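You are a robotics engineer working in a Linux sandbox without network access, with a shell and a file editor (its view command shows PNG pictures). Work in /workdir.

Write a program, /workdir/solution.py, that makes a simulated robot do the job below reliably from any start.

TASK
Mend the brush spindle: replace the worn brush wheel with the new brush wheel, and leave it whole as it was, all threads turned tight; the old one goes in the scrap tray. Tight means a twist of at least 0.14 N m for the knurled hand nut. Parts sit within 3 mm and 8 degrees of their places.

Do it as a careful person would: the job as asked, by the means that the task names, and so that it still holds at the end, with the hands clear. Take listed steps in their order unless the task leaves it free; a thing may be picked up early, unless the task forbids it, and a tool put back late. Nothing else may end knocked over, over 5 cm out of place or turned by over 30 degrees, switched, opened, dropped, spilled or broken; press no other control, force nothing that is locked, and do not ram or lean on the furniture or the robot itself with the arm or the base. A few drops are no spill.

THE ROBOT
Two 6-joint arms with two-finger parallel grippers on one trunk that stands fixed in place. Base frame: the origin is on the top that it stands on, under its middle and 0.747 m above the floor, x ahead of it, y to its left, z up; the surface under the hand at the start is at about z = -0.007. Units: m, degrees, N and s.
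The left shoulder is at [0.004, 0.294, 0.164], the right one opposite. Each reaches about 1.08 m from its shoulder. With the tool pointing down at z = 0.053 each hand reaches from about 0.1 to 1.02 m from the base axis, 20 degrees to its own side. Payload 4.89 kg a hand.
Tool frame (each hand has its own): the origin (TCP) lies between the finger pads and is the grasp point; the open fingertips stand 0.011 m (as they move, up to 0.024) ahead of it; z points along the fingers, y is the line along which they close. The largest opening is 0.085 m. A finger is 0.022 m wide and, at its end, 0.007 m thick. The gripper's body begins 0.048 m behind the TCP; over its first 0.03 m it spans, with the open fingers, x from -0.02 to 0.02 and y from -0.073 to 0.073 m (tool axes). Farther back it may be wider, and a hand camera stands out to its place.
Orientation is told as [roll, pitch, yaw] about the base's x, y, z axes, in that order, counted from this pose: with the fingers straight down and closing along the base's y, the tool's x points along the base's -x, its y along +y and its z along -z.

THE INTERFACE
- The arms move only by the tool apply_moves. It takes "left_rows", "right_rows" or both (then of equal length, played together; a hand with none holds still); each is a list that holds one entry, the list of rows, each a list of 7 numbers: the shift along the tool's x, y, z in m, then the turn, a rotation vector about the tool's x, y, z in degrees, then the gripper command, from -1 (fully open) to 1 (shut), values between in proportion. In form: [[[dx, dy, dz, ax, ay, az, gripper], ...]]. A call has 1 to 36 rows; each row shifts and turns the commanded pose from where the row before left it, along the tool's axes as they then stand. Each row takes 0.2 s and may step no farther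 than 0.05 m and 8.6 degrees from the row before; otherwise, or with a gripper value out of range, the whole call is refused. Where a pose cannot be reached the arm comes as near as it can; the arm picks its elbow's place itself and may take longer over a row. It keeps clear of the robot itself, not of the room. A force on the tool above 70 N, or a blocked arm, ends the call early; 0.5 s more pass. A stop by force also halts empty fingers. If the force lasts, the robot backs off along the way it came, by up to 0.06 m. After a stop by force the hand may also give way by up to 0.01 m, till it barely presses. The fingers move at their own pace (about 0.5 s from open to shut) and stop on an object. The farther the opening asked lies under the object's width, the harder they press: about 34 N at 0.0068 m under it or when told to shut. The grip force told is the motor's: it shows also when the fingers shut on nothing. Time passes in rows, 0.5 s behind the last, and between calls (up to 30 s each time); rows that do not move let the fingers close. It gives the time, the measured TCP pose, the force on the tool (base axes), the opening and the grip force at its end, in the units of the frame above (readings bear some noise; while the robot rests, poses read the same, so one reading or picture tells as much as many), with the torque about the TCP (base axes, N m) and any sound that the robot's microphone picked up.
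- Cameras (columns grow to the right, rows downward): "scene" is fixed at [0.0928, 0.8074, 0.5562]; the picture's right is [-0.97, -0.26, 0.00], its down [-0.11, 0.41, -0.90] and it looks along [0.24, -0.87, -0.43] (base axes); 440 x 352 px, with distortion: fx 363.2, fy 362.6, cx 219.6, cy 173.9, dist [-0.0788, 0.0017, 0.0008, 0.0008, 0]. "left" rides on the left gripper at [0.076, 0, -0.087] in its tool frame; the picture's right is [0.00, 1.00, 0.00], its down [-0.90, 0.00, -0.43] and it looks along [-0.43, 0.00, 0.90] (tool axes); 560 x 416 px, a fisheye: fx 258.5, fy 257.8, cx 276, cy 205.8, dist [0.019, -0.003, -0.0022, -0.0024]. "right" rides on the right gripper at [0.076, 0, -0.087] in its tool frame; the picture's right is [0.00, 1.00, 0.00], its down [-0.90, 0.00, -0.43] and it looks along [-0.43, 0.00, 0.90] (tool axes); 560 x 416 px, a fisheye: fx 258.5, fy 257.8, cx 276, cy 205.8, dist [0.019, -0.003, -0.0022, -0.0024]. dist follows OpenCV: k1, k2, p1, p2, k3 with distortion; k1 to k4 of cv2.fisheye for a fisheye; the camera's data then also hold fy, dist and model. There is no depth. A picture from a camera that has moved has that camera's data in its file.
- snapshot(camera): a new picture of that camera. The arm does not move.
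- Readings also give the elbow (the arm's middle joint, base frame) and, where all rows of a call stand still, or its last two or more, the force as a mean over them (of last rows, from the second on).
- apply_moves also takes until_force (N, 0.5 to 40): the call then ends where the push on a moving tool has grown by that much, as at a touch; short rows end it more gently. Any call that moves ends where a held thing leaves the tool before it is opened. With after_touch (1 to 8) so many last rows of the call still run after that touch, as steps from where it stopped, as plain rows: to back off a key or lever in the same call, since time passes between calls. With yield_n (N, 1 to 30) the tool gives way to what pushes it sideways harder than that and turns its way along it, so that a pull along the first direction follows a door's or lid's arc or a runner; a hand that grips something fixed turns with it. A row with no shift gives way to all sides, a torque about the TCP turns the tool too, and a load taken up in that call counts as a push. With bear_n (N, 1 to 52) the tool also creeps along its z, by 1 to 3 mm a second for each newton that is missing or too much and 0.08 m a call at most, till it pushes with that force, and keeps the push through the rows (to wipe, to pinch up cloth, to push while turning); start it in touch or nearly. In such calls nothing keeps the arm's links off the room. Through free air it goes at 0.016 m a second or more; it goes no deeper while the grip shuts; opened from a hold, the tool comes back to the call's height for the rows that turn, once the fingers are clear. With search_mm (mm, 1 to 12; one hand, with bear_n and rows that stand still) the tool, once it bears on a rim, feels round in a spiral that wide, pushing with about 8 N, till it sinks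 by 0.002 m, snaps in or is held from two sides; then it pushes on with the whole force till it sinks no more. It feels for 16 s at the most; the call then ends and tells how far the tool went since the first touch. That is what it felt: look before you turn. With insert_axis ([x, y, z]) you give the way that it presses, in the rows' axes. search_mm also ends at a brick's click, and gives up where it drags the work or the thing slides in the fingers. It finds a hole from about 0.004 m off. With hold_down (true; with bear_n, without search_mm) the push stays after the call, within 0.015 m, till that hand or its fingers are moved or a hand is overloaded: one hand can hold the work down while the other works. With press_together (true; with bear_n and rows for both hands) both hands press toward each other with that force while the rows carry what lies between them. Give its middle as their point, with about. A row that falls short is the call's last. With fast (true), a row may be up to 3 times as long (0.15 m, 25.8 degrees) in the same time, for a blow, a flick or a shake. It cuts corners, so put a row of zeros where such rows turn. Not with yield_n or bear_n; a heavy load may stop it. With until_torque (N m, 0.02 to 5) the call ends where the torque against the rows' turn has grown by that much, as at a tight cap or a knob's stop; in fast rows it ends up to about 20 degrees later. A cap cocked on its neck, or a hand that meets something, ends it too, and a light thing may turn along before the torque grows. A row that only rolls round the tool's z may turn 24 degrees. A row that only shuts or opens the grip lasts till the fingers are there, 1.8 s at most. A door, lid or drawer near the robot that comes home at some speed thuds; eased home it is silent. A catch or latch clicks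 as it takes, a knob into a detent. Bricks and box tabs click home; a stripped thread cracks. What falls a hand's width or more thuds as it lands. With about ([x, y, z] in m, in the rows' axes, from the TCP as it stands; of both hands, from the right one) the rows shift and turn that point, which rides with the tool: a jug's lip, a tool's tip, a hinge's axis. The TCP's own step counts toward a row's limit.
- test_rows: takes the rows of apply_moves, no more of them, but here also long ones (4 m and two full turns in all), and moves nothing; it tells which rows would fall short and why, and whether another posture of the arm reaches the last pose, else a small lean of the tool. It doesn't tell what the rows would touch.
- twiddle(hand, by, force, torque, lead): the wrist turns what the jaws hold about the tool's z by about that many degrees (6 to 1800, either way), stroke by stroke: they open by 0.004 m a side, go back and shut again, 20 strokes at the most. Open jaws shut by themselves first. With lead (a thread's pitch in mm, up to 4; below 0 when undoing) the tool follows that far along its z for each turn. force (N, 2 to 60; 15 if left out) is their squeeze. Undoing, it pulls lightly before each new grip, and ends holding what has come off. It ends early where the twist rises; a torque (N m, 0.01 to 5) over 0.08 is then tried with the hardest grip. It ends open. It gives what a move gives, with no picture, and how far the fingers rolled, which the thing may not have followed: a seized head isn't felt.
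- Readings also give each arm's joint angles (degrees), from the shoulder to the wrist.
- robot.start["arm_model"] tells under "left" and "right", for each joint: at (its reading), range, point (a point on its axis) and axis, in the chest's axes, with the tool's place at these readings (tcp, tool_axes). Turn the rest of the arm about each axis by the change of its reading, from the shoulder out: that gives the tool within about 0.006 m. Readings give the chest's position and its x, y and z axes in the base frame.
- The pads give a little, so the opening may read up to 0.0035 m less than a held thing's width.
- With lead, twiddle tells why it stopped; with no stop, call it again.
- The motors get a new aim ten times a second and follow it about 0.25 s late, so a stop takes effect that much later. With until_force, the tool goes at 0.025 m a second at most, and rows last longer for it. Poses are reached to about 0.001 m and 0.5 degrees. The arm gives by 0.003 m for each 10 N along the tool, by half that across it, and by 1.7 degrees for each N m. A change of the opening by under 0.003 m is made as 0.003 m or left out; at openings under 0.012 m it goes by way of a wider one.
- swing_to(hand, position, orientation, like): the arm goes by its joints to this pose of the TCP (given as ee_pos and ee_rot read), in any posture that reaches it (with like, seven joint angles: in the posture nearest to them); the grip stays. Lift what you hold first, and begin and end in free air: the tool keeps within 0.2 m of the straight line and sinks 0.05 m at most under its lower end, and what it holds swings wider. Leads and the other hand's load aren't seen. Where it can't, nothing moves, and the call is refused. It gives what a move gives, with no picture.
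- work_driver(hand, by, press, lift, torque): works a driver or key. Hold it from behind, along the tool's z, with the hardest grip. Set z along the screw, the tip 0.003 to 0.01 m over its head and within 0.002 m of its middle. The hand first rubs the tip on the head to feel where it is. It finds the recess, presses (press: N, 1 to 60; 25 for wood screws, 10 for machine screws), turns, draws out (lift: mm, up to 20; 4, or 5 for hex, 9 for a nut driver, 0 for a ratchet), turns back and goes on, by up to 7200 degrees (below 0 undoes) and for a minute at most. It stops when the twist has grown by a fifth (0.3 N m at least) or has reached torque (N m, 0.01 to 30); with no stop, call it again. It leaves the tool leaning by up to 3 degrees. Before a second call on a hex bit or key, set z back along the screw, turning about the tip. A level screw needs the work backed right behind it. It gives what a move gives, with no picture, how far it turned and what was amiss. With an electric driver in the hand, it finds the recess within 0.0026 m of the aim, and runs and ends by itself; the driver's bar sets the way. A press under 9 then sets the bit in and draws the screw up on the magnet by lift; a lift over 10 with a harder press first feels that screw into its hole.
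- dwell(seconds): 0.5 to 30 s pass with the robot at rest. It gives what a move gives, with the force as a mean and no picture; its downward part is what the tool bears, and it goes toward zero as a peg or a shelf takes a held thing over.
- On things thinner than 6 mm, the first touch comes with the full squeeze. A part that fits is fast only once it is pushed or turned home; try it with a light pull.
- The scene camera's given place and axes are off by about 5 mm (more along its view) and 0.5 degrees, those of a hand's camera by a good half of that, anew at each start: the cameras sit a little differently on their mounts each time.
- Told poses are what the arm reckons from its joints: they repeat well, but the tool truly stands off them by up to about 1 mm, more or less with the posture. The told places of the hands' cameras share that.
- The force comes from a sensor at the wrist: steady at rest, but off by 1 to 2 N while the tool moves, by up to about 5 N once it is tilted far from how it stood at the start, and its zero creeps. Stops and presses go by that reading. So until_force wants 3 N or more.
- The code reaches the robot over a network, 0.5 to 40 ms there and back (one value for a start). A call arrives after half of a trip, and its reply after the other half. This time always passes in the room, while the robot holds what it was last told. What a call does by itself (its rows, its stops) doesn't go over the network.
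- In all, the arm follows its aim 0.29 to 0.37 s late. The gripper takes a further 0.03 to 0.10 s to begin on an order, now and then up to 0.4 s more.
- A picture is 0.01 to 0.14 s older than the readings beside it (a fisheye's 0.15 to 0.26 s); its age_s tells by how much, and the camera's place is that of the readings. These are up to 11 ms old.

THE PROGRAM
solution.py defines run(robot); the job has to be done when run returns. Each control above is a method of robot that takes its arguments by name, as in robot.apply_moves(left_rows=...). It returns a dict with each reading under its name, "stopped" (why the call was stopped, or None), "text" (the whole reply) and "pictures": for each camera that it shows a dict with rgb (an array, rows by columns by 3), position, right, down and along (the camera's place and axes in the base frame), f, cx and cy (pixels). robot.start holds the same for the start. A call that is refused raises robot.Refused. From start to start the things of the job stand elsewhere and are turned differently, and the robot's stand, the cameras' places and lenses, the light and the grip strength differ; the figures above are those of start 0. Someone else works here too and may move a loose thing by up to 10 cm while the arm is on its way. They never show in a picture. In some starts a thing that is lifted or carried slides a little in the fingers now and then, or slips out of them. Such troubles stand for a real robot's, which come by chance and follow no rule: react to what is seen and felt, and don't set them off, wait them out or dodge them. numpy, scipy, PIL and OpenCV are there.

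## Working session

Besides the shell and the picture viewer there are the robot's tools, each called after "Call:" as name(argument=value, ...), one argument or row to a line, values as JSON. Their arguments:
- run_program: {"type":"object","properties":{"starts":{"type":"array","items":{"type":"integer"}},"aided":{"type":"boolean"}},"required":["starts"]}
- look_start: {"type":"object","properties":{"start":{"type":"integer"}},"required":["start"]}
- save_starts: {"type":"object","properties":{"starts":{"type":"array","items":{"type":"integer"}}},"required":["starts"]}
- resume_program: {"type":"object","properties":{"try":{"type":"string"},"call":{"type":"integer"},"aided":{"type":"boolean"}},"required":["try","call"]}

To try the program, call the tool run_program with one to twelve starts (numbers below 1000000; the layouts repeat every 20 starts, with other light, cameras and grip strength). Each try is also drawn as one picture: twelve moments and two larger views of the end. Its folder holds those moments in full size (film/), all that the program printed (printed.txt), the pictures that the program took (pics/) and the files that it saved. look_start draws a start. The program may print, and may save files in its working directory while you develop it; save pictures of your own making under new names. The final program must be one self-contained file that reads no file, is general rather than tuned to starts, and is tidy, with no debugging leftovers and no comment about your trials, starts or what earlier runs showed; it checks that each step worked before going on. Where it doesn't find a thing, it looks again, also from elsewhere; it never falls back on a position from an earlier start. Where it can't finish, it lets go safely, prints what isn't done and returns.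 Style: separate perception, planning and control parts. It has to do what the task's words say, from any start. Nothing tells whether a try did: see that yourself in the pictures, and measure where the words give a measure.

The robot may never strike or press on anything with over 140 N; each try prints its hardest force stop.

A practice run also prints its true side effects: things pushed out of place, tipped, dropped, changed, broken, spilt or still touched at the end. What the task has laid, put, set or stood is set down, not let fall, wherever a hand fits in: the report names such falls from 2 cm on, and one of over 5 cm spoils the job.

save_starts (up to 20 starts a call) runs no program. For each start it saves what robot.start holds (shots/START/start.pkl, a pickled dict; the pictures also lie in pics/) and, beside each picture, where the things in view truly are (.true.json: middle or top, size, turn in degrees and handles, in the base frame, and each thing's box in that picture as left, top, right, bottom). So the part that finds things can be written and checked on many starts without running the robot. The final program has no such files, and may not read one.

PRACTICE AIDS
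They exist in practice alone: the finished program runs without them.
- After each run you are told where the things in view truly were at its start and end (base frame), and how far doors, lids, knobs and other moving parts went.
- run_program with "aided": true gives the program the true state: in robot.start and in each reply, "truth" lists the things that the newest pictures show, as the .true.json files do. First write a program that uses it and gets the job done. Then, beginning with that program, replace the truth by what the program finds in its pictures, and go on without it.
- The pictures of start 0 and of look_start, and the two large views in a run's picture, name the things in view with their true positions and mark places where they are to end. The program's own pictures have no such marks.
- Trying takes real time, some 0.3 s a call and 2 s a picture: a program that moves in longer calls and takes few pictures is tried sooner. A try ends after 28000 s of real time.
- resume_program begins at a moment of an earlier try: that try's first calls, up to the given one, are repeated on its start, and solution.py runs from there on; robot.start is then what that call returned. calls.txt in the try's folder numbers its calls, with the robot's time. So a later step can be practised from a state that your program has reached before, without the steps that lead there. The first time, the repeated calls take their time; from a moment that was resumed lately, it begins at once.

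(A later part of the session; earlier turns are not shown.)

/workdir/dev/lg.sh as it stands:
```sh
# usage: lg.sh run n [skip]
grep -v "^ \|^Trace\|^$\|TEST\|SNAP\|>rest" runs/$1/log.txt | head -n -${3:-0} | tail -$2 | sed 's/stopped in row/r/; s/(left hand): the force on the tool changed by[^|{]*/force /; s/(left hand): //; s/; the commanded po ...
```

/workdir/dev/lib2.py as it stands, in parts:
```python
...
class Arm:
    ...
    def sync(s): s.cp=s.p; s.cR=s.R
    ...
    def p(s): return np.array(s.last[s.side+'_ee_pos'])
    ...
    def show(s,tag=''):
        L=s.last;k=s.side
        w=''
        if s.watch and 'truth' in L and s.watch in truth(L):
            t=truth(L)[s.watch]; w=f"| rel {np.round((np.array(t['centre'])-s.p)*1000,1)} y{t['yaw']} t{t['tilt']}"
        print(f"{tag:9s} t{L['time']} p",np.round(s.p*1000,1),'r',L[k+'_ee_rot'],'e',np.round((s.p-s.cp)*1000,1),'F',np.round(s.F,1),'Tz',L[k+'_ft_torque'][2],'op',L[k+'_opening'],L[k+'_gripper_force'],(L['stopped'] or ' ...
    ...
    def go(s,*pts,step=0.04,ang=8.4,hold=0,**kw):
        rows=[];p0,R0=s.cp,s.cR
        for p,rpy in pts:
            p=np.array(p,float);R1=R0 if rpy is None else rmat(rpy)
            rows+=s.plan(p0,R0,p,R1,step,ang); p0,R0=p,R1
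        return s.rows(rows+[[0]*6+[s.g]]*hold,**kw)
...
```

```bash
cd /workdir; echo == 15; sh dev/lg.sh 011_start15 22 9; echo == 17; sh dev/lg.sh 011_start17 52 9 | head -34
```

```text
== 15
126 t176.2 set_down>feel [289.5 40.2 24.4] [0.0 0.0 0.1] F [-0.8 -0.3 -0.9] Tz 0.01 op 0.0445 42.4 | in hand [0.0 -0.2 1.8] t0
127 t177.6 set_down>feel [289.6 40.3 18.9] [0.0 0.0 0.1] F [-0.1 -0.2 0.8] Tz 0.03 op 0.0445 42.4 STOP r 5 force | in hand [-0.1 -0.3 2.3] t0
NOTE set clamp flange snap 15 [0.1 0.3 0.4] sup 0.00 vs truth [-0.4 0.3 21.4] tilt 0 yaw -128.0
128 t178.6 let_go>open [289.6 40.4 18.9] [0.0 0.0 0.1] F [-0.1 -0.2 0.6] Tz 0.02 op 0.0632 0.0 | in hand [-0.1 -0.4 1.3] t0
129 t179.6 let_go>move [289.8 39.6 68.9] [0.0 0.0 0.1] F [-0.1 0.1 0.1] Tz -0.01 op 0.0632 0.1 
STEP take off the buffing wheel
130 t180.6 take_off>open [289.8 39.6 68.8] [0.0 0.0 0.1] F [0.0 0.1 -0.0] Tz -0.01 op 0.0851 0.1 
131 t183.2 travel>move [394.2 167.8 211.5] [-0.1 0.0 0.1] F [0.0 -0.4 0.2] Tz 0.01 op 0.0851 0.1 
132 t184.0 take_off>move [393.9 168.1 179.3] [0.0 0.0 0.1] F [-0.3 0.1 0.0] Tz 0.01 op 0.0851 0.0 
NOTE spindle buffing wheel snap 16 [0.1 -0.3 0.0] sup 0.67 vs truth [0.1 -0.6 -1.9] tilt 0 yaw -128.0
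135 t186.0 take_off>open [393.7 168.1 178.9] [0.0 0.0 0.1] F [-0.2 0.2 0.1] Tz 0.01 op 0.0563 0.0 
136 t187.8 take_off>feel [394.1 167.5 149.6] [0.0 0.0 0.1] F [0.0 0.1 0.6] Tz 0.03 op 0.0563 0.0 
137 t189.4 shut_on>open [394.0 167.5 150.0] [0.0 0.0 -0.1] F [0.2 0.1 1.1] Tz 0.02 op 0.0383 42.9 
NOTE hold buffing wheel snap 17 [0.2 -0.0 0.0] sup 0.74 vs truth [0.2 0.5 -1.9] tilt 0 yaw -128.0
140 t194.0 take_off>feel [394.1 167.4 223.1] [0.0 -0.1 -0.1] F [0.1 -0.4 -1.5] Tz 0.01 op 0.0383 42.5 | in hand [-0.2 -0.4 2.8] t0
142 t196.7 travel>move [189.4 120.6 63.9] [0.3 0.1 -0.1] F [0.3 0.5 -0.3] Tz 0.01 op 0.0383 42.3 {'heard': 'thud'} | in hand [-0.4 0.2 2.0] t0
143 t198.3 set_down>feel [190.3 120.2 40.0] [-0.1 -0.2 -0.1] F [-0.1 -0.2 0.0] Tz 0.01 op 0.0383 42.7 | in hand [-0.5 -0.1 1.9] t0
144 t199.9 set_down>feel [190.6 120.0 34.1] [-0.1 -0.2 -0.1] F [0.2 0.2 1.0] Tz 0.01 op 0.0383 42.2 STOP r 5 force | in hand [0.2 0.1 1.8] t0
NOTE set buffing wheel snap 17 [0.7 -0.0 -0.1] sup 0.00 vs truth [-0.4 0.0 37.6] tilt 0 yaw -128.0
145 t200.9 let_go>open [190.6 120.0 34.0] [-0.1 -0.2 -0.1] F [0.0 0.2 0.7] Tz 0.01 op 0.0572 0.1 | in hand [0.2 0.1 1.9] t0
146 t201.8 let_go>move [190.2 120.3 84.0] [0.2 0.0 -0.1] F [0.0 -0.1 -0.4] Tz -0.01 op 0.0572 0.0 
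STEP take off the spacer
== 17
211 t292.1 lower_on_shaft>feel [383.1 260.6 169.6] [-0.2 29.9 -11.5] F [-1.0 -1.1 1.6] Tz -0.06 op 0.0373 41.3 | in hand [-1.1 0.3 -0.4] t0
212 t293.0 settle>move [383.1 260.6 169.6] [-0.2 29.8 -11.1] F [1.7 -3.9 1.1] Tz -0.11 op 0.0373 41.8 | in hand [-1.1 0.3 -0.4] t0
213 t293.9 settle>move [383.0 260.6 169.6] [-0.1 29.6 -11.1] F [5.7 -3.7 0.2] Tz -0.1 op 0.0373 41.8 | in hand [-1.2 0.3 -0.4] t1
214 t294.8 settle>move [382.6 260.4 170.1] [0.2 29.8 -11.4] F [6.7 -5.1 -0.9] Tz -0.08 op 0.0373 41.5 | in hand [-0.7 0.3 -0.9] t2
215 t295.8 lower_on_shaft>feel [382.5 260.5 167.3] [0.2 29.9 -11.7] F [3.7 -3.4 -6.4] Tz -0.14 op 0.0373 41.6 STOP r 3 force | in hand [-0.5 0.2 -1.1] t2
NOTE lower new brush wheel snap 25 [0.2 -0.3 53.6] sup 0.00 vs truth [0.4 -0.4 1.1] tilt 2 yaw 153.0
216 t296.7 lower_on_shaft>move [381.6 261.2 171.5] [-0.3 30.0 -11.0] F [5.8 -4.4 -9.5] Tz -0.12 op 0.0373 41.8 | in hand [-0.4 -0.1 -1.4] t2
NOTE hold new brush wheel snap 26 [-0.2 0.0 0.0] sup 0.52 vs truth [0.4 0.1 0.6] tilt 2 yaw 153.0
219 t298.6 settle>move [382.6 260.7 173.3] [0.1 30.6 -11.3] F [2.9 -3.5 -1.2] Tz -0.08 op 0.0373 41.3 | in hand [-0.1 0.1 -1.2] t2
220 t299.5 settle>move [382.4 260.8 172.5] [-0.1 30.4 -11.4] F [0.3 -0.6 0.3] Tz -0.02 op 0.0373 41.3 | in hand [0.0 0.2 -1.4] t2
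221 t300.4 settle>move [382.3 260.9 171.8] [-0.1 30.0 -11.4] F [-4.5 -1.5 1.8] Tz -0.02 op 0.0373 41.5 | in hand [-0.2 0.1 -0.7] t3
222 t301.4 lower_on_shaft>feel [382.7 260.7 169.7] [-0.2 30.2 -11.5] F [-5.5 -3.3 2.4] Tz -0.03 op 0.0373 41.4 | in hand [-0.4 0.3 -0.6] t2
223 t302.3 settle>move [383.3 260.6 169.6] [0.3 30.1 -10.9] F [-5.2 -1.2 1.9] Tz -0.03 op 0.0373 41.5 | in hand [-1.1 -0.0 -0.5] t0
224 t304.1 lower_on_shaft>feel [383.3 260.5 148.4] [0.3 29.9 -10.9] F [-4.4 -2.1 -1.2] Tz -0.09 op 0.0373 41.5 STOP r 7 force | in hand [-1.3 0.1 -0.2] t0
NOTE lower new brush wheel snap 26 [1.0 -0.4 34.7] sup 0.00 vs truth [1.2 -0.5 0.2] tilt 0 yaw 153.0
225 t305.0 lower_on_shaft>move [383.2 260.6 153.3] [-0.2 29.7 -11.2] F [-5.3 -3.8 -1.8] Tz -0.06 op 0.0373 41.5 | in hand [-1.3 0.3 -1.1] t0
NOTE hold new brush wheel snap 27 [-0.7 0.1 0.0] sup 0.51 vs truth [0.5 -0.4 0.2] tilt 0 yaw 153.0
228 t306.9 settle>move [383.2 260.9 154.0] [-0.3 29.8 -11.7] F [-1.6 -3.6 -0.1] Tz -0.05 op 0.0373 41.3 | in hand [-1.2 0.0 -0.8] t1
229 t307.8 settle>move [383.0 260.7 154.1] [0.3 29.7 -10.9] F [4.0 -6.3 -1.3] Tz -0.07 op 0.0373 41.6 | in hand [-1.1 -0.1 -0.9] t0
230 t308.6 settle>move [383.1 260.8 154.2] [0.0 29.9 -11.2] F [7.3 -5.2 0.8] Tz -0.09 op 0.0373 41.3 | in hand [-1.0 -0.0 -1.0] t0
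231 t309.9 lower_on_shaft>feel [383.1 260.7 148.1] [-0.1 29.8 -11.2] F [0.4 -1.0 -0.1] Tz -0.03 op 0.0373 41.9 STOP r 4 force | in hand [-1.1 0.2 -0.9] t0
NOTE lower new brush wheel snap 27 [0.9 -0.1 34.4] sup 0.00 vs truth [1.1 -0.3 0.9] tilt 0 yaw 153.0
232 t310.8 lower_on_shaft>move [383.0 260.7 152.9] [-0.1 29.5 -11.2] F [6.5 -3.4 -3.0] Tz -0.08 op 0.0373 41.4 | in hand [-1.2 0.2 -0.7] t1
NOTE hold new brush wheel snap 28 [-0.2 0.0 0.0] sup 0.32 vs truth [0.9 -0.4 0.8] tilt 1 yaw 153.0
235 t312.9 settle>move [380.9 261.8 153.1] [-0.2 30.6 -0.5] F [0.9 -2.8 0.7] Tz -0.6 op 0.0383 42.4 | in hand [1.8 0.3 -1.0] t0
236 t313.7 settle>move [380.8 261.7 153.1] [0.2 30.3 0.8] F [-2.6 -1.1 1.6] Tz -0.57 op 0.0383 42.3 | in hand [1.7 0.2 -1.0] t0
237 t314.6 settle>move [380.8 261.7 153.1] [0.2 30.3 0.9] F [-8.2 -4.0 3.2] Tz -0.49 op 0.0383 41.9 | in hand [1.7 0.2 -1.0] t0
238 t315.6 lower_on_shaft>feel [380.9 261.7 153.0] [0.2 30.4 0.8] F [0.8 -0.4 0.9] Tz -0.06 op 0.0383 41.9 STOP r 2 force | in hand [1.6 0.2 -0.9] t0
NOTE lower new brush wheel snap 28 [-1.8 -0.2 39.3] sup 0.00 vs truth [-1.6 -0.4 0.9] tilt 0 yaw 156.0
239 t316.4 lower_on_shaft>move [380.9 261.7 155.9] [0.2 29.8 0.7] F [-3.5 -1.6 -5.0] Tz -0.07 op 0.0383 42.2 | in hand [1.2 0.2 -0.7] t0
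NOTE hold new brush wheel snap 29 [2.0 0.0 0.0] sup 0.42 vs truth [0.8 -0.2 0.8] tilt 0 yaw 156.0
242 t318.9 settle>move [382.7 259.8 157.7] [-0.4 30.1 -23.1] F [-4.3 -1.7 -1.3] Tz -0.02 op 0.0376 41.6 | in hand [-0.8 0.1 -0.6] t0
243 t319.7 settle>move [382.7 259.6 157.7] [-0.3 29.9 -23.5] F [-3.4 -3.1 3.2] Tz -0.02 op 0.0376 41.3 | in hand [-1.0 0.1 -0.5] t0
244 t320.6 settle>move [382.6 259.2 156.6] [0.0 29.9 -23.3] F [0.3 -1.9 5.3] Tz 0.0 op 0.0376 41.7 | in hand [-1.1 0.4 -0.4] t0
```

```bash
cd /workdir && ls runs/011_start15 runs/011_start15/film | head -60 | tr '\n' ' '; for d in runs/010_* runs/011_*; do echo -n "$d: "; awk '/STEP take off the buffing/{f=1} /STEP take off the spacer/{f=0} f' $d/log.txt | grep "take_off>open\|take_off>feel\|set_down>feel\|let_go>move" | sed 's/.* F \[[^ ]* [^ ]* \([^]]*\)\].*/\1/' | tr '\n' ' '; echo; done; grep -l thud runs/01[01]*/log.txt
```

```text
runs/011_start15: calls.txt film film.png log.txt pics printed.txt s000.pkl s001.pkl s002.pkl s003.pkl s004.pkl s005.pkl s006.pkl s007.pkl s008.pkl s009.pkl s010.pkl s011.pkl s012.pkl s013.pkl s014.pkl s015.pkl s016.pkl s017.pkl s018.pkl s019.pkl solution.py  runs/011_start15/film: 00_0s.png 01_18s.png 02_30s.png 03_47s.png 04_68s.png 05_89s.png 06_100s.png 07_121s.png 08_145s.png 09_170s.png 10_189s.png 11_215s.png runs/010_start1: -0.5 0.1 0.8 -0.8 -0.3 0.6 -0.2 
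runs/010_start11: -0.2 0.5 0.8 -0.3 -0.4 0.7 -0.8 
runs/011_start10: -0.4 1.3 0.8 -0.7 -0.5 0.9 -1.0 
runs/011_start12: 0.1 0.4 0.7 -0.2 -0.1 0.6 -0.3 
runs/011_start15: -0.0 0.1 0.6 -1.5 0.0 1.0 -0.4 
runs/011_start17: -0.7 -0.7 -0.3 -0.8 -0.5 1.2 -0.6 
runs/011_start2: 
runs/011_start3: -0.2 0.0 1.0 -0.1 0.5 0.9 0.9 
runs/011_start4: 0.3 0.3 0.1 -0.3 0.2 0.7 -0.1 
runs/011_start5: -0.1 0.8 0.7 -0.7 0.2 0.5 -0.8 
runs/011_start6: 0.1 0.2 0.2 -0.6 0.0 1.1 -0.4 
runs/011_start7: -0.5 0.3 0.1 -1.5 -0.8 -0.2 -0.3 
runs/011_start8: -0.1 0.4 0.8 -0.6 0.0 0.8 0.1 
runs/011_start9: -0.1 0.4 0.4 -0.6 0.2 0.8 0.1 
runs/011_start15/log.txt
```

View /workdir/runs/011_start15/film.png

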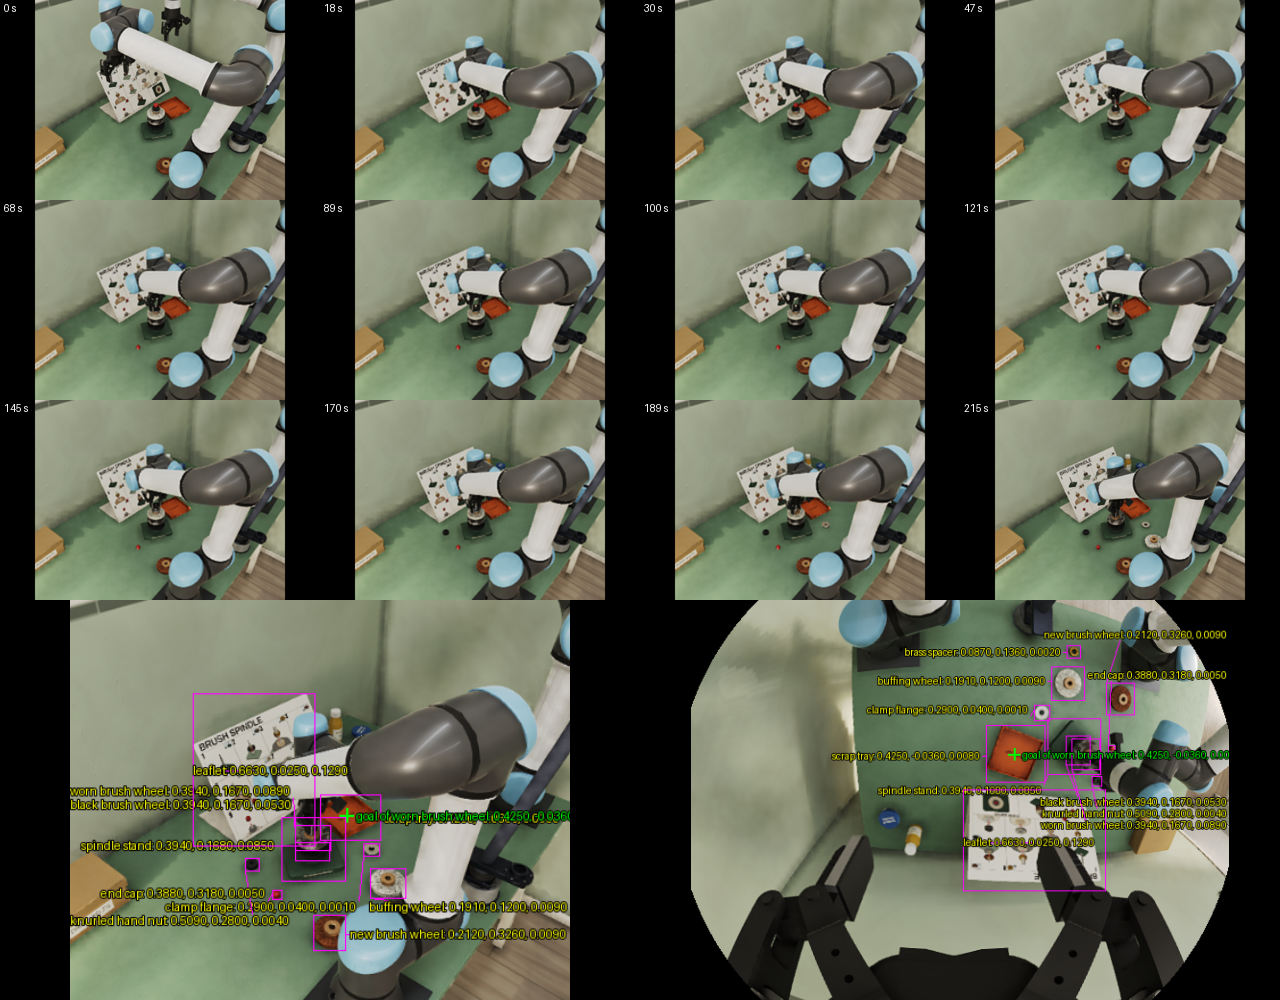

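```bash
cd /workdir && sed -n 136,142p runs/011_start15/calls.txt | cut -c1-120; cat > dev/e9.py <<'E'
def run(robot):
    L=Arm(robot,'left')
    def sp(tag):
        r=robot.snapshot(camera='scene'); cv2.imwrite(tag+'.png',r['pictures']['scene']['rgb'][...,::-1])
        print(tag,[(t['name'][:5],t['centre'],t['yaw']) for t in r['truth'] if t['name'] in('brass spacer','buffing wheel')])
    z=L.p[2]
    for i,dz in enumerate((0.004,0.02,0.035,0.05)):
        L.z(z+dz,step=0.005,until_force=12,tag='lift'); sp(f'l{i}')
    for i in range(5):
        L.last=robot.dwell(seconds=2); L.show('dwell'); sp(f'd{i}')
E
cat dev/lib2.py dev/e9.py > solution.py
```

```text
136 187.8 s apply_moves
137 189.4 s apply_moves
138 190.4 s dwell
139 190.4 s snapshot
140 194.0 s apply_moves
141 194.1 s test_rows
142 196.7 s apply_moves
```

Call:
resume_program(
  try="011_start15",
  call=139,
  aided=true,
)

```text
start 15: the program ran to its end; ended at 208 s after 18 calls; force stops 0; side effects: bs mop is still touched; picture: runs/012_start15/film.png
truly, at the start (base frame, m): spindle stand middle [0.394, 0.168, 0.085], turned -127.0 degrees; black brush wheel middle [0.394, 0.168, 0.053], turned -127.0 degrees; new brush wheel middle [0.212, 0.326, 0.009], turned -130.0 degrees; buffing wheel middle [0.394, 0.168, 0.125], turned -127.0 degrees; clamp flange middle [0.394, 0.168, 0.142], turned -127.0 degrees; knurled hand nut middle [0.394, 0.168, 0.155], turned -127.0 degrees; end cap middle [0.394, 0.168, 0.173], turned -127.0 degrees; worn brush wheel middle [0.394, 0.168, 0.089], turned -127.0 degrees; scrap tray inside top [0.425, -0.036, 0.001], turned -108.0 degrees; leaflet middle [0.663, 0.025, 0.129], turned -96.0 degrees; scrap tray middle [0.425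, -0.036, 0.008], turned -108.0 degrees
truly, at the end (base frame, m): spindle stand middle [0.394, 0.168, 0.085], turned -127.0 degrees; black brush wheel middle [0.394, 0.168, 0.053], turned -128.0 degrees; new brush wheel middle [0.212, 0.326, 0.009], turned -130.0 degrees; buffing wheel middle [0.394, 0.167, 0.175], turned -128.0 degrees; clamp flange middle [0.29, 0.04, 0.001], turned -128.0 degrees; knurled hand nut middle [0.509, 0.28, 0.004], turned -125.0 degrees; end cap middle [0.388, 0.318, 0.005], turned 145.0 degrees; worn brush wheel middle [0.394, 0.168, 0.089], turned -128.0 degrees; scrap tray inside top [0.425, -0.036, 0.001], turned -108.0 degrees; scrap tray middle [0.425, -0.036, 0.008], turned -108.0 degrees; leaflet middle [0.663, 0.025, 0.129], turned -96.0 degrees
lift      t191.2 p [394.4 168.  153.2] r [-0.1, 0.0, -0.1] e [ 0.5  0.6 -0.6] F [-0.6 -0.3 -0.8] Tz -0.01 op 0.0383 42.5   
l0 [('buffi', [0.394, 0.168, 0.129], -128.0)]
lift      t192.6 p [394.5 168.  169.2] r [0.0, -0.1, -0.1] e [ 0.6  0.6 -0.6] F [-0.3 -0.4 -0.8] Tz 0.0 op 0.0383 42.7   
l1 [('buffi', [0.394, 0.168, 0.145], -128.0)]
lift      t193.8 p [394.4 167.5 184.4] r [0.0, 0.0, -0.1] e [ 0.5  0.1 -0.4] F [-0.3 -0.2 -1.2] Tz -0.01 op 0.0383 42.6   
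l2 [('buffi', [0.394, 0.167, 0.16], -128.0)]
lift      t195.0 p [394.6 167.2 199.4] r [0.0, 0.0, -0.1] e [ 0.7 -0.2 -0.4] F [-0.3 -0.1 -1.5] Tz 0.0 op 0.0383 42.0   
l3 [('buffi', [0.394, 0.167, 0.175], -128.0)]
dwell     t197.6 p [394.7 167.2 199.3] r [0.0, 0.0, -0.1] e [ 0.8 -0.2 -0.5] F [ 0.   0.  -1.3] Tz 0.0 op 0.0383 42.5   
d0 [('buffi', [0.394, 0.167, 0.175], -128.0)]
dwell     t200.1 p [394.7 167.2 199.3] r [0.0, 0.0, -0.1] e [ 0.8 -0.2 -0.5] F [ 0.   0.  -1.3] Tz 0.0 op 0.0383 43.3   
d1 [('buffi', [0.394, 0.167, 0.175], -128.0)]
dwell     t202.6 p [394.7 167.2 199.3] r [0.0, 0.0, -0.1] e [ 0.8 -0.2 -0.5] F [ 0.   0.  -1.3] Tz 0.0 op 0.0383 42.6   
d2 [('buffi', [0.394, 0.167, 0.175], -128.0)]
dwell     t205.1 p [394.7 167.2 199.3] r [0.0, 0.0, -0.1] e [ 0.8 -0.2 -0.5] F [ 0.   0.  -1.3] Tz 0.01 op 0.0383 42.8   
d3 [('buffi', [0.394, 0.167, 0.175], -128.0)]
dwell     t207.6 p [394.7 167.2 199.3] r [0.0, 0.0, -0.1] e [ 0.8 -0.2 -0.5] F [ 0.   0.  -1.3] Tz 0.0 op 0.0383 42.6   
d4 [('buffi', [0.394, 0.167, 0.175], -128.0)]
```

```bash
cd /workdir && cat > dev/e9.py <<'E'
def run(robot):
    L=Arm(robot,'left'); Rr=Arm(robot,'right')
    S=np.array([0.394,0.168,0])
    Rr.go(([0.34,-0.18,0.5],[0,0,0]),([0.36,-0.1,0.3],[0,-45,80]),([0.375,0.02,0.17],[0,-80,80]),hold=2,tag='right')
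    def sp(tag):
        r=robot.snapshot(camera='right'); cv2.imwrite(tag+'.png',r['pictures']['right']['rgb'][...,::-1])
        print(tag,[(t['name'][:5],t['centre'],t['yaw']) for t in r['truth'] if t['name'] in('brass spacer','buffing wheel')])
    z=L.p[2]; sp('a')
    for i,dz in enumerate((0.02,0.05)):
        L.z(z+dz,step=0.005,until_force=12,tag='lift'); L.last=robot.dwell(seconds=.5); L.show('dwell'); sp(f'l{i}')
    L.last=robot.dwell(seconds=10); L.show('dwell'); sp('d')
    L.z(z+0.073,step=0.005,until_force=12,tag='lift');L.last=robot.dwell(seconds=.5); L.show('dwell'); sp('e')
    L.go((L.cp+[-0.012,0,0],None),step=0.002,tag='side');L.last=robot.dwell(seconds=.5); L.show('dwell'); sp('f')
E
cat dev/lib2.py dev/e9.py > solution.py; grep -h "rest" runs/011_start15/log.txt | tail -5 | cut -c1-150
```

```text
121 t169.5 ke_off>close_on>measure_hold>look>rest [393.6 167.6 159.3] [0.0 0.0 0.1] F [-1.0 0.5 2.9] Tz 0.0 op 0.0445 42.9   | in hand [-0.1 0.4 1.9] 
133 t185.0 strip>take_off>check_spindle>look>rest [393.7 168.1 178.9] [0.0 0.0 0.1] F [-0.2 0.2 0.1] Tz 0.01 op 0.0851 0.1   
138 t190.4 ke_off>close_on>measure_hold>look>rest [394.0 167.5 150.0] [0.0 0.0 -0.1] F [0.2 0.1 1.0] Tz 0.01 op 0.0383 42.9   | in hand [-0.1 -0.5 1.9
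149 t206.7 strip>take_off>check_spindle>look>rest [394.8 167.3 210.0] [0.0 0.0 -0.1] F [-0.8 -0.2 -0.4] Tz 0.0 op 0.0851 0.1   
156 t215.4 _run_code>look>rest [394.3 167.9 126.4] [-0.1 0.0 -0.1] F [-0.2 -0.0 3.0] Tz -0.08 op 0.0148 42.8   
```

Call:
resume_program(
  try="011_start15",
  call=139,
  aided=true,
)

```text
start 15: the program ran to its end; ended at 217 s after 16 calls; force stops 0; side effects: bs mop is still touched; picture: runs/013_start15/film.png
truly, at the start (base frame, m): spindle stand middle [0.394, 0.168, 0.085], turned -127.0 degrees; black brush wheel middle [0.394, 0.168, 0.053], turned -127.0 degrees; new brush wheel middle [0.212, 0.326, 0.009], turned -130.0 degrees; buffing wheel middle [0.394, 0.168, 0.125], turned -127.0 degrees; clamp flange middle [0.394, 0.168, 0.142], turned -127.0 degrees; knurled hand nut middle [0.394, 0.168, 0.155], turned -127.0 degrees; end cap middle [0.394, 0.168, 0.173], turned -127.0 degrees; worn brush wheel middle [0.394, 0.168, 0.089], turned -127.0 degrees; scrap tray inside top [0.425, -0.036, 0.001], turned -108.0 degrees; leaflet middle [0.663, 0.025, 0.129], turned -96.0 degrees; scrap tray middle [0.425, -0.036, 0.008], turned -108.0 degrees
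truly, at the end (base frame, m): spindle stand middle [0.394, 0.168, 0.085], turned -127.0 degrees; black brush wheel middle [0.394, 0.168, 0.053], turned -128.0 degrees; brass spacer middle [0.394, 0.168, 0.071], turned -128.0 degrees; new brush wheel middle [0.212, 0.326, 0.009], turned -130.0 degrees; brass spacer middle [0.383, 0.168, 0.18], turned -128.0 degrees; buffing wheel middle [0.383, 0.168, 0.197], turned -128.0 degrees; clamp flange middle [0.29, 0.04, 0.001], turned -128.0 degrees; knurled hand nut middle [0.509, 0.28, 0.004], turned -125.0 degrees; end cap middle [0.388, 0.318, 0.005], turned 145.0 degrees; worn brush wheel middle [0.394, 0.168, 0.089], turned -128.0 degrees; scrap tray inside top [0.425, -0.036, 0.001], turned -108.0 degrees; scrap tray middle [0.425, -0.036, 0.008], turned -108.0 degrees; leaflet middle [0.663, 0.025, 0.129], turned -96.0 degrees
right     t195.7 p [375.   20.2 170.7] r [0.3, -79.9, 79.8] e [-0.   0.2  0.7] F [ 2.3 -0.2  1.8] Tz 0.4 op 0.0851 0.1   
a [('brass', [0.394, 0.168, 0.071], -128.0), ('brass', [0.394, 0.167, 0.107], -128.0), ('buffi', [0.394, 0.167, 0.125], -128.0)]
lift      t197.1 p [394.3 167.8 169.1] r [0.0, -0.1, -0.1] e [ 0.5  0.3 -0.6] F [-0.5 -0.5 -1.4] Tz 0.0 op 0.0383 43.1   
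dwell     t198.1 p [394.3 167.8 169. ] r [0.0, 0.0, -0.1] e [ 0.5  0.3 -0.7] F [-0.4 -0.4 -1.4] Tz 0.0 op 0.0383 42.7   
l0 [('brass', [0.394, 0.168, 0.071], -128.0), ('brass', [0.394, 0.168, 0.126], -128.0), ('buffi', [0.394, 0.168, 0.144], -128.0)]
lift      t199.9 p [394.1 167.5 200. ] r [0.0, -0.1, -0.1] e [0.3 0.  0.3] F [ 0.4  0.4 -1.5] Tz 0.0 op 0.0383 42.0   
dwell     t200.9 p [394.2 167.5 199.8] r [0.0, 0.0, -0.1] e [0.4 0.  0.1] F [ 0.2  0.2 -1.7] Tz 0.0 op 0.0383 42.4   
l1 [('brass', [0.394, 0.168, 0.071], -128.0), ('brass', [0.394, 0.168, 0.157], -128.0), ('buffi', [0.394, 0.168, 0.175], -128.0)]
dwell     t211.4 p [394.2 167.5 199.8] r [0.0, 0.0, -0.1] e [0.4 0.  0.1] F [ 0.2  0.2 -1.6] Tz 0.0 op 0.0383 42.8   
d [('brass', [0.394, 0.168, 0.071], -128.0), ('brass', [0.394, 0.168, 0.157], -128.0), ('buffi', [0.394, 0.168, 0.175], -128.0)]
lift      t213.1 p [394.3 167.1 222.6] r [0.0, -0.1, -0.1] e [ 0.5 -0.4 -0.1] F [-0.3  0.1 -1.6] Tz 0.0 op 0.0383 42.3   
dwell     t214.1 p [394.2 167.1 222.4] r [0.0, 0.0, -0.1] e [ 0.4 -0.4 -0.3] F [-0.2  0.2 -1.4] Tz 0.0 op 0.0383 43.0   
e [('brass', [0.394, 0.168, 0.071], -128.0), ('brass', [0.394, 0.167, 0.18], -128.0), ('buffi', [0.394, 0.167, 0.198], -128.0)]
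side      t216.1 p [383.  167.5 222.1] r [-0.1, -0.1, -0.1] e [ 1.2  0.  -0.6] F [-0.3  0.3 -0.9] Tz 0.0 op 0.0383 42.9   
dwell     t217.1 p [383.1 167.5 222.1] r [0.0, 0.0, -0.1] e [ 1.3  0.  -0.6] F [-0.1  0.4 -1.1] Tz 0.01 op 0.0383 42.8   
f [('brass', [0.394, 0.168, 0.071], -128.0), ('brass', [0.383, 0.168, 0.18], -128.0), ('buffi', [0.383, 0.168, 0.197], -128.0)]
```

```bash
cd /workdir && python3 - <<'E'
import cv2,numpy as np
ims=[cv2.resize(cv2.imread(f'runs/013_start15/{n}.png')[100:280,180:380],None,fx=2,fy=2,interpolation=cv2.INTER_CUBIC) for n in ('a','l1','f')]
cv2.imwrite('v/a.png',np.hstack(ims))
E
```

```text
(no output)
```

View /workdir/v/a.png

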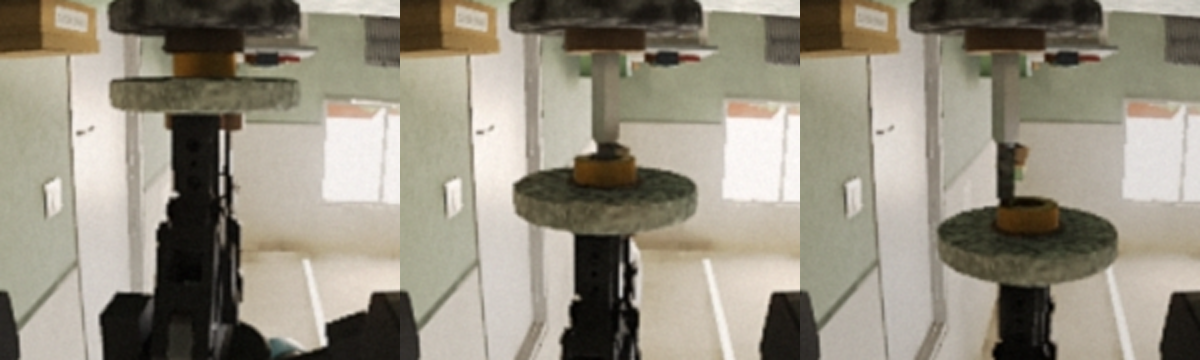

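```bash
cd /workdir && cat > dev/e9.py <<'E'
def run(robot):
    L=Arm(robot,'left'); Rr=Arm(robot,'right')
    Rr.go(([0.34,-0.18,0.5],[0,0,0]),([0.33,-0.15,0.3],[0,-45,85]),([0.31,-0.1,0.12],[0,-75,88]),hold=2)
    robot.snapshot(camera='right')
    def sp(tag):
        print(tag,L.last['time'],L.F,L.last.get('heard'),(L.last['stopped'] or '')[:20],[(t['name'][:5],t['centre'],t['tilt']) for t in L.last['truth'] if t['name'] in('brass spacer','buffing wheel') and t['centre'][2]!=0.071])
    z=L.p[2]
    L.z(z+0.08,step=0.005,until_force=12); robot.snapshot(camera='right')
    for i in range(7):
        L.go((L.cp+[-0.02,0,0],None),step=0.005); sp('side')
    for i in range(4):
        L.go((L.cp+[0,0,-0.04],None),step=0.01); sp('down')
    L.z(0.03,step=0.002,until_force=3); sp('touch'); L.sync()
    L.z(L.cp[2]+0.01,step=0.002); sp('up')
    L.z(0.03,step=0.002,until_force=3); sp('touch'); L.sync()
    L.go((L.cp+[0,0,-0.001],None),(L.cp+[-0.005,0,-0.001],None),step=0.002); sp('slide')
    L.z(L.cp[2]+0.01,step=0.002); sp('up')
E
cat dev/lib2.py dev/e9.py > solution.py
```

```text
(no output)
```

Call:
resume_program(
  try="011_start15",
  call=139,
  aided=true,
)

```text
start 15: the program ran to its end; ended at 228 s after 20 calls; force stops 0; side effects: bs mop is still touched; picture: runs/014_start15/film.png
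truly, at the start (base frame, m): spindle stand middle [0.394, 0.168, 0.085], turned -127.0 degrees; black brush wheel middle [0.394, 0.168, 0.053], turned -127.0 degrees; new brush wheel middle [0.212, 0.326, 0.009], turned -130.0 degrees; buffing wheel middle [0.394, 0.168, 0.125], turned -127.0 degrees; clamp flange middle [0.394, 0.168, 0.142], turned -127.0 degrees; knurled hand nut middle [0.394, 0.168, 0.155], turned -127.0 degrees; end cap middle [0.394, 0.168, 0.173], turned -127.0 degrees; worn brush wheel middle [0.394, 0.168, 0.089], turned -127.0 degrees; scrap tray inside top [0.425, -0.036, 0.001], turned -108.0 degrees; leaflet middle [0.663, 0.025, 0.129], turned -96.0 degrees; scrap tray middle [0.425, -0.036, 0.008], turned -108.0 degrees
truly, at the end (base frame, m): spindle stand middle [0.394, 0.168, 0.085], turned -127.0 degrees; black brush wheel middle [0.394, 0.168, 0.053], turned -128.0 degrees; brass spacer middle [0.394, 0.168, 0.071], turned -128.0 degrees; new brush wheel middle [0.212, 0.326, 0.009], turned -130.0 degrees; brass spacer middle [0.25, 0.169, 0.011], turned -128.0 degrees; buffing wheel middle [0.25, 0.169, 0.029], turned -128.0 degrees; clamp flange middle [0.29, 0.04, 0.001], turned -128.0 degrees; knurled hand nut middle [0.509, 0.28, 0.004], turned -125.0 degrees; end cap middle [0.388, 0.318, 0.005], turned 145.0 degrees; worn brush wheel middle [0.394, 0.168, 0.089], turned -128.0 degrees; scrap tray inside top [0.425, -0.036, 0.001], turned -108.0 degrees; scrap tray middle [0.425, -0.036, 0.008], turned -108.0 degrees; leaflet middle [0.663, 0.025, 0.129], turned -96.0 degrees
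side 201.4 [ 0.8  0.5 -1. ] None  [('brass', [0.374, 0.167, 0.187], 0), ('buffi', [0.374, 0.167, 0.205], 0)]
side 203.1 [ 0.4 -0.4 -1.1] None  [('brass', [0.355, 0.167, 0.187], 0), ('buffi', [0.355, 0.167, 0.205], 0)]
side 204.6 [ 0.2  0.1 -0.7] None  [('brass', [0.335, 0.167, 0.187], 0), ('buffi', [0.335, 0.167, 0.205], 0)]
side 206.2 [ 0.6  0.8 -1. ] None  [('brass', [0.314, 0.168, 0.187], 0), ('buffi', [0.314, 0.168, 0.205], 0)]
side 207.8 [ 0.1 -0.2 -0.5] None  [('brass', [0.294, 0.167, 0.187], 0), ('buffi', [0.294, 0.167, 0.205], 0)]
side 209.4 [-0.1  0.  -0.4] None  [('brass', [0.274, 0.168, 0.186], 0), ('buffi', [0.274, 0.168, 0.204], 0)]
side 211.0 [ 0.3  0.2 -1. ] None  [('brass', [0.254, 0.167, 0.187], 0), ('buffi', [0.254, 0.167, 0.205], 0)]
down 212.6 [ 0.2 -0.2 -0.6] None  [('brass', [0.254, 0.167, 0.147], 0), ('buffi', [0.254, 0.167, 0.164], 0)]
down 214.2 [-0.7  0.3 -0.4] None  [('brass', [0.254, 0.168, 0.107], 0), ('buffi', [0.254, 0.168, 0.124], 0)]
down 215.8 [ 0.   0.1 -1. ] None  [('brass', [0.255, 0.168, 0.067], 0), ('buffi', [0.255, 0.168, 0.085], 0)]
down 217.4 [ 0.6 -0.3 -0.3] None  [('brass', [0.255, 0.169, 0.027], 0), ('buffi', [0.255, 0.169, 0.045], 0)]
touch 220.8 [-0.4 -0.6  0.5] None stopped in row 15 (l [('brass', [0.255, 0.168, 0.002], 0), ('buffi', [0.255, 0.168, 0.02], 0)]
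up 222.6 [ 0.3  0.2 -1.2] None  [('brass', [0.254, 0.168, 0.013], 0), ('buffi', [0.254, 0.168, 0.031], 0)]
touch 224.7 [ 0.7 -0.6  0.5] None stopped in row 8 (le [('brass', [0.254, 0.168, 0.002], 0), ('buffi', [0.254, 0.168, 0.02], 0)]
slide 226.1 [ 1.2 -0.3  2.8] None  [('brass', [0.25, 0.169, 0.002], 0), ('buffi', [0.25, 0.169, 0.02], 0)]
up 227.9 [-0.2 -0.2 -0.7] None  [('brass', [0.25, 0.169, 0.011], 0), ('buffi', [0.25, 0.169, 0.029], 0)]
```

```bash
cd /workdir && cat > dev/e9.py <<'E'
def run(robot):
    L=Arm(robot,'left'); Rr=Arm(robot,'right')
    Rr.go(([0.34,-0.18,0.5],[0,0,0]),([0.33,-0.15,0.3],[0,-45,85]),([0.31,-0.1,0.12],[0,-75,88]),hold=2)
    robot.snapshot(camera='right')
    def sp(tag):
        print(tag,L.last['time'],L.F,L.last.get('heard'),(L.last['stopped'] or '')[:20],[(t['name'][:5],t['centre'],t['tilt']) for t in L.last['truth'] if t['name'] in('brass spacer','buffing wheel') and t['centre'][2]!=0.071])
    z=L.p[2]; p=L.p
    L.z(z+0.02,step=0.02); sp('jerk')
    L.z(z+0.085,step=0.005,until_force=12); sp('up')
    for st in (0.01,0.02,0.03,0.04,0.05):
        L.go((L.cp+[-0.1,0,0],None),step=st); sp(f'side{st}')
        L.go((L.cp+[0.1,0,0],None),step=st); sp('back')
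    L.sync(); L.go((p+[0,0,0.078],[0,0,0]));L.z(z+0.031,step=0.003,until_force=5); sp('down')
    for d in (1,1,1,1):
        L.go((L.cp+[0,d/1000,0],None),hold=2); sp('shear')
E
cat dev/lib2.py dev/e9.py > solution.py
```

```text
(no output)
```

Call:
resume_program(
  try="011_start15",
  call=139,
  aided=true,
)

```text
start 15: the program ran to its end; ended at 225 s after 20 calls; force stops 0; side effects: bs mop is still touched; picture: runs/015_start15/film.png
truly, at the start (base frame, m): spindle stand middle [0.394, 0.168, 0.085], turned -127.0 degrees; black brush wheel middle [0.394, 0.168, 0.053], turned -127.0 degrees; new brush wheel middle [0.212, 0.326, 0.009], turned -130.0 degrees; buffing wheel middle [0.394, 0.168, 0.125], turned -127.0 degrees; clamp flange middle [0.394, 0.168, 0.142], turned -127.0 degrees; knurled hand nut middle [0.394, 0.168, 0.155], turned -127.0 degrees; end cap middle [0.394, 0.168, 0.173], turned -127.0 degrees; worn brush wheel middle [0.394, 0.168, 0.089], turned -127.0 degrees; scrap tray inside top [0.425, -0.036, 0.001], turned -108.0 degrees; leaflet middle [0.663, 0.025, 0.129], turned -96.0 degrees; scrap tray middle [0.425, -0.036, 0.008], turned -108.0 degrees
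truly, at the end (base frame, m): spindle stand middle [0.394, 0.168, 0.085], turned -127.0 degrees; black brush wheel middle [0.394, 0.168, 0.053], turned -128.0 degrees; brass spacer middle [0.394, 0.168, 0.071], turned -128.0 degrees; new brush wheel middle [0.212, 0.326, 0.009], turned -130.0 degrees; brass spacer middle [0.394, 0.169, 0.139], turned -128.0 degrees; buffing wheel middle [0.394, 0.169, 0.157], turned -128.0 degrees; clamp flange middle [0.29, 0.04, 0.001], turned -128.0 degrees; knurled hand nut middle [0.509, 0.28, 0.004], turned -125.0 degrees; end cap middle [0.388, 0.318, 0.005], turned 145.0 degrees; worn brush wheel middle [0.394, 0.168, 0.089], turned -128.0 degrees; scrap tray inside top [0.425, -0.036, 0.001], turned -108.0 degrees; scrap tray middle [0.425, -0.036, 0.008], turned -108.0 degrees; leaflet middle [0.663, 0.025, 0.129], turned -96.0 degrees
jerk 196.6 [ 0.5  0.4 -1.6] None  [('brass', [0.394, 0.167, 0.127], 0), ('buffi', [0.394, 0.167, 0.145], 0)]
up 200.0 [ 0.4  0.1 -1.9] None  [('brass', [0.394, 0.167, 0.191], 0), ('buffi', [0.394, 0.167, 0.209], 0)]
side0.01 202.8 [ 0.5  0.  -1. ] None  [('brass', [0.294, 0.167, 0.191], 0), ('buffi', [0.294, 0.167, 0.209], 0)]
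back 205.4 [-0.2  0.  -1. ] None  [('brass', [0.394, 0.167, 0.191], 0), ('buffi', [0.394, 0.167, 0.209], 0)]
side0.02 207.0 [ 0.2  0.  -0.4] None  [('brass', [0.294, 0.168, 0.191], 0), ('buffi', [0.294, 0.168, 0.209], 0)]
back 208.6 [ 0.2  0.4 -0.6] None  [('brass', [0.395, 0.167, 0.191], 0), ('buffi', [0.395, 0.167, 0.209], 0)]
side0.03 210.0 [ 0.4  0.4 -0.7] None  [('brass', [0.294, 0.168, 0.191], 0), ('buffi', [0.294, 0.167, 0.209], 0)]
back 211.4 [ 0.1  0.2 -0.5] None  [('brass', [0.394, 0.168, 0.191], 0), ('buffi', [0.394, 0.168, 0.209], 0)]
side0.04 212.6 [ 1.1  0.2 -1. ] None  [('brass', [0.294, 0.168, 0.191], 0), ('buffi', [0.294, 0.168, 0.209], 0)]
back 213.8 [-0.3  0.2 -0.8] None  [('brass', [0.395, 0.168, 0.191], 0), ('buffi', [0.395, 0.167, 0.209], 0)]
side0.05 214.8 [ 0.4  0.5 -0.3] None  [('brass', [0.294, 0.168, 0.191], 0), ('buffi', [0.294, 0.168, 0.209], 0)]
back 215.8 [-0.2  0.  -1.1] None  [('brass', [0.395, 0.168, 0.191], 0), ('buffi', [0.395, 0.168, 0.209], 0)]
down 220.4 [-0.5 -0.5 -0.9] None  [('brass', [0.394, 0.167, 0.139], 0), ('buffi', [0.394, 0.167, 0.157], 0)]
shear 221.6 [-0.37 -0.35 -0.94] None  [('brass', [0.394, 0.168, 0.138], 0), ('buffi', [0.394, 0.168, 0.156], 0)]
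shear 222.8 [-0.31 -0.41 -0.95] None  [('brass', [0.394, 0.168, 0.138], 0), ('buffi', [0.394, 0.168, 0.156], 0)]
shear 223.9 [-0.1  -3.54 -1.68] None  [('brass', [0.394, 0.169, 0.139], 0), ('buffi', [0.394, 0.169, 0.157], 0)]
shear 225.1 [ 1.2  -7.12 -0.68] None  [('brass', [0.394, 0.169, 0.139], 1), ('buffi', [0.394, 0.169, 0.157], 1)]
```

```bash
cd /workdir && cat > dev/e9.py <<'E'
def run(robot):
    L=Arm(robot,'left'); Rr=Arm(robot,'right')
    Rr.go(([0.34,-0.18,0.5],[0,0,0]),([0.33,-0.15,0.3],[0,-45,85]),([0.31,-0.1,0.12],[0,-75,88]),hold=2)
    robot.snapshot(camera='right')
    def sp(tag):
        print(tag,L.last['time'],L.F,L.last.get('heard'),(L.last['stopped'] or '')[:20],[(t['centre'],t['tilt']) for t in L.last['truth'] if t['name'] in('brass spacer',) and t['centre'][2]!=0.071])
    z=L.p[2]; p=L.p
    L.z(z+0.085,step=0.005,until_force=12); sp('up')
    L.go((L.cp+[-0.13,0,0],None),step=0.02)
    for i in range(9):
        L.go((L.cp+[-0.01,-0.002,0],None),step=0.005); sp(f'side')
        if L.last.get('heard'): break
    for i in range(3):
        L.go((L.cp+[0,0,-0.05],None),step=0.01); sp(f'down')
E
cat dev/lib2.py dev/e9.py > solution.py
```

```text
(no output)
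```

Call:
resume_program(
  try="011_start15",
  call=139,
  aided=true,
)

```text
start 15: the program ran to its end; ended at 218 s after 16 calls; force stops 0; side effects: bs mop is still touched; picture: runs/016_start15/film.png
truly, at the start (base frame, m): spindle stand middle [0.394, 0.168, 0.085], turned -127.0 degrees; black brush wheel middle [0.394, 0.168, 0.053], turned -127.0 degrees; new brush wheel middle [0.212, 0.326, 0.009], turned -130.0 degrees; buffing wheel middle [0.394, 0.168, 0.125], turned -127.0 degrees; clamp flange middle [0.394, 0.168, 0.142], turned -127.0 degrees; knurled hand nut middle [0.394, 0.168, 0.155], turned -127.0 degrees; end cap middle [0.394, 0.168, 0.173], turned -127.0 degrees; worn brush wheel middle [0.394, 0.168, 0.089], turned -127.0 degrees; scrap tray inside top [0.425, -0.036, 0.001], turned -108.0 degrees; leaflet middle [0.663, 0.025, 0.129], turned -96.0 degrees; scrap tray middle [0.425, -0.036, 0.008], turned -108.0 degrees
truly, at the end (base frame, m): spindle stand middle [0.394, 0.168, 0.085], turned -127.0 degrees; black brush wheel middle [0.394, 0.168, 0.053], turned -128.0 degrees; brass spacer middle [0.394, 0.168, 0.071], turned -128.0 degrees; new brush wheel middle [0.212, 0.326, 0.009], turned -130.0 degrees; brass spacer middle [0.175, 0.15, 0.041], turned -128.0 degrees; buffing wheel middle [0.175, 0.15, 0.059], turned -128.0 degrees; clamp flange middle [0.29, 0.04, 0.001], turned -128.0 degrees; knurled hand nut middle [0.509, 0.28, 0.004], turned -125.0 degrees; end cap middle [0.388, 0.318, 0.005], turned 145.0 degrees; worn brush wheel middle [0.394, 0.168, 0.089], turned -128.0 degrees; scrap tray inside top [0.425, -0.036, 0.001], turned -108.0 degrees; scrap tray middle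 [0.425, -0.036, 0.008], turned -108.0 degrees; leaflet middle [0.663, 0.025, 0.129], turned -96.0 degrees
up 200.0 [ 0.5  0.5 -1.7] None  [([0.394, 0.167, 0.192], 0)]
side 203.2 [ 0.3 -0.4 -0.6] None  [([0.254, 0.166, 0.192], 0)]
side 204.4 [ 0.   0.3 -1. ] None  [([0.244, 0.164, 0.192], 0)]
side 205.6 [ 0.   0.  -0.9] None  [([0.234, 0.161, 0.191], 0)]
side 206.8 [ 0.5  0.1 -1. ] None  [([0.225, 0.16, 0.191], 0)]
side 208.0 [ 0.8  0.3 -0.8] None  [([0.214, 0.157, 0.191], 0)]
side 209.2 [ 0.3  0.5 -0.5] None  [([0.205, 0.156, 0.191], 0)]
side 210.4 [ 0.   0.2 -0.7] None  [([0.195, 0.154, 0.192], 0)]
side 211.6 [ 0.9 -0.2 -0.7] None  [([0.185, 0.152, 0.191], 0)]
side 212.8 [ 0.5  0.4 -1.1] None  [([0.175, 0.149, 0.191], 0)]
down 214.4 [-0.6  0.2 -0.9] None  [([0.175, 0.149, 0.141], 0)]
down 216.0 [-0.4  0.4 -0.9] None  [([0.175, 0.15, 0.091], 0)]
down 217.6 [ 0.2  0.1 -0.7] None  [([0.175, 0.15, 0.041], 0)]
```

```bash
cd /workdir && cat > dev/e9.py <<'E'
def run(robot):
    L=Arm(robot,'left'); Rr=Arm(robot,'right')
    Rr.go(([0.34,-0.18,0.5],[0,0,0]),([0.33,-0.15,0.3],[0,-45,85]),([0.31,-0.1,0.12],[0,-75,88]),hold=2)
    robot.snapshot(camera='right')
    def sp(tag):
        print(tag,L.last['time'],L.F,L.last['left_ft_torque'],L.last.get('heard'),(L.last['stopped'] or '')[:20],[(t['centre'],t['tilt']) for t in L.last['truth'] if t['name'] in('brass spacer',) and t['centre'][2]!=0.071])
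    z=L.p[2]; p=L.p
    L.z(z+0.085,step=0.005,until_force=12); sp('up')
    L.go(([0.19,0.12,z+0.085],None),([0.19,0.12,0.064],None),step=0.04); sp('carry')
    if L.last.get('heard'): return
    L.go(([0.19,0.12,z+0.085],None),(p+[0,0,0.085],None),step=0.04); sp('back')
    if L.last.get('heard'): return
    L.sync(); L.go((p+[0,0,0.078],[0,0,0]));L.z(z+0.031,step=0.003,until_force=5); sp('down')
    for d in (3,1,1,1,1,1):
        L.go((L.cp+[0,d/1000,0],None),hold=2); sp('shear')
E
cat dev/lib2.py dev/e9.py > solution.py
```

```text
(no output)
```

Call:
resume_program(
  try="011_start15",
  call=139,
  aided=true,
)

```text
start 15: the program ran to its end; ended at 203 s after 4 calls; force stops 0; side effects: bs mop is still touched; picture: runs/017_start15/film.png
truly, at the start (base frame, m): spindle stand middle [0.394, 0.168, 0.085], turned -127.0 degrees; black brush wheel middle [0.394, 0.168, 0.053], turned -127.0 degrees; new brush wheel middle [0.212, 0.326, 0.009], turned -130.0 degrees; buffing wheel middle [0.394, 0.168, 0.125], turned -127.0 degrees; clamp flange middle [0.394, 0.168, 0.142], turned -127.0 degrees; knurled hand nut middle [0.394, 0.168, 0.155], turned -127.0 degrees; end cap middle [0.394, 0.168, 0.173], turned -127.0 degrees; worn brush wheel middle [0.394, 0.168, 0.089], turned -127.0 degrees; scrap tray inside top [0.425, -0.036, 0.001], turned -108.0 degrees; leaflet middle [0.663, 0.025, 0.129], turned -96.0 degrees; scrap tray middle [0.425, -0.036, 0.008], turned -108.0 degrees
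truly, at the end (base frame, m): spindle stand middle [0.394, 0.168, 0.085], turned -127.0 degrees; black brush wheel middle [0.394, 0.168, 0.053], turned -128.0 degrees; brass spacer middle [0.394, 0.168, 0.071], turned -128.0 degrees; new brush wheel middle [0.212, 0.326, 0.009], turned -130.0 degrees; brass spacer middle [0.251, 0.203, 0.002], turned 55.0 degrees; buffing wheel middle [0.19, 0.121, 0.038], turned -128.0 degrees; clamp flange middle [0.29, 0.04, 0.001], turned -128.0 degrees; knurled hand nut middle [0.509, 0.28, 0.004], turned -125.0 degrees; end cap middle [0.388, 0.318, 0.005], turned 145.0 degrees; worn brush wheel middle [0.394, 0.168, 0.089], turned -128.0 degrees; scrap tray inside top [0.425, -0.036, 0.001], turned -108.0 degrees; scrap tray middle [0.425, -0.036, 0.008], turned -108.0 degrees; leaflet middle [0.663, 0.025, 0.129], turned -96.0 degrees
up 200.0 [ 0.2  0.2 -2.1] [-0.03, 0.03, -0.01] None  [([0.394, 0.167, 0.192], 0)]
carry 202.8 [ 0.2  0.1 -0.7] [-0.01, 0.03, 0.02] thud  [([0.251, 0.203, 0.002], 180)]
```

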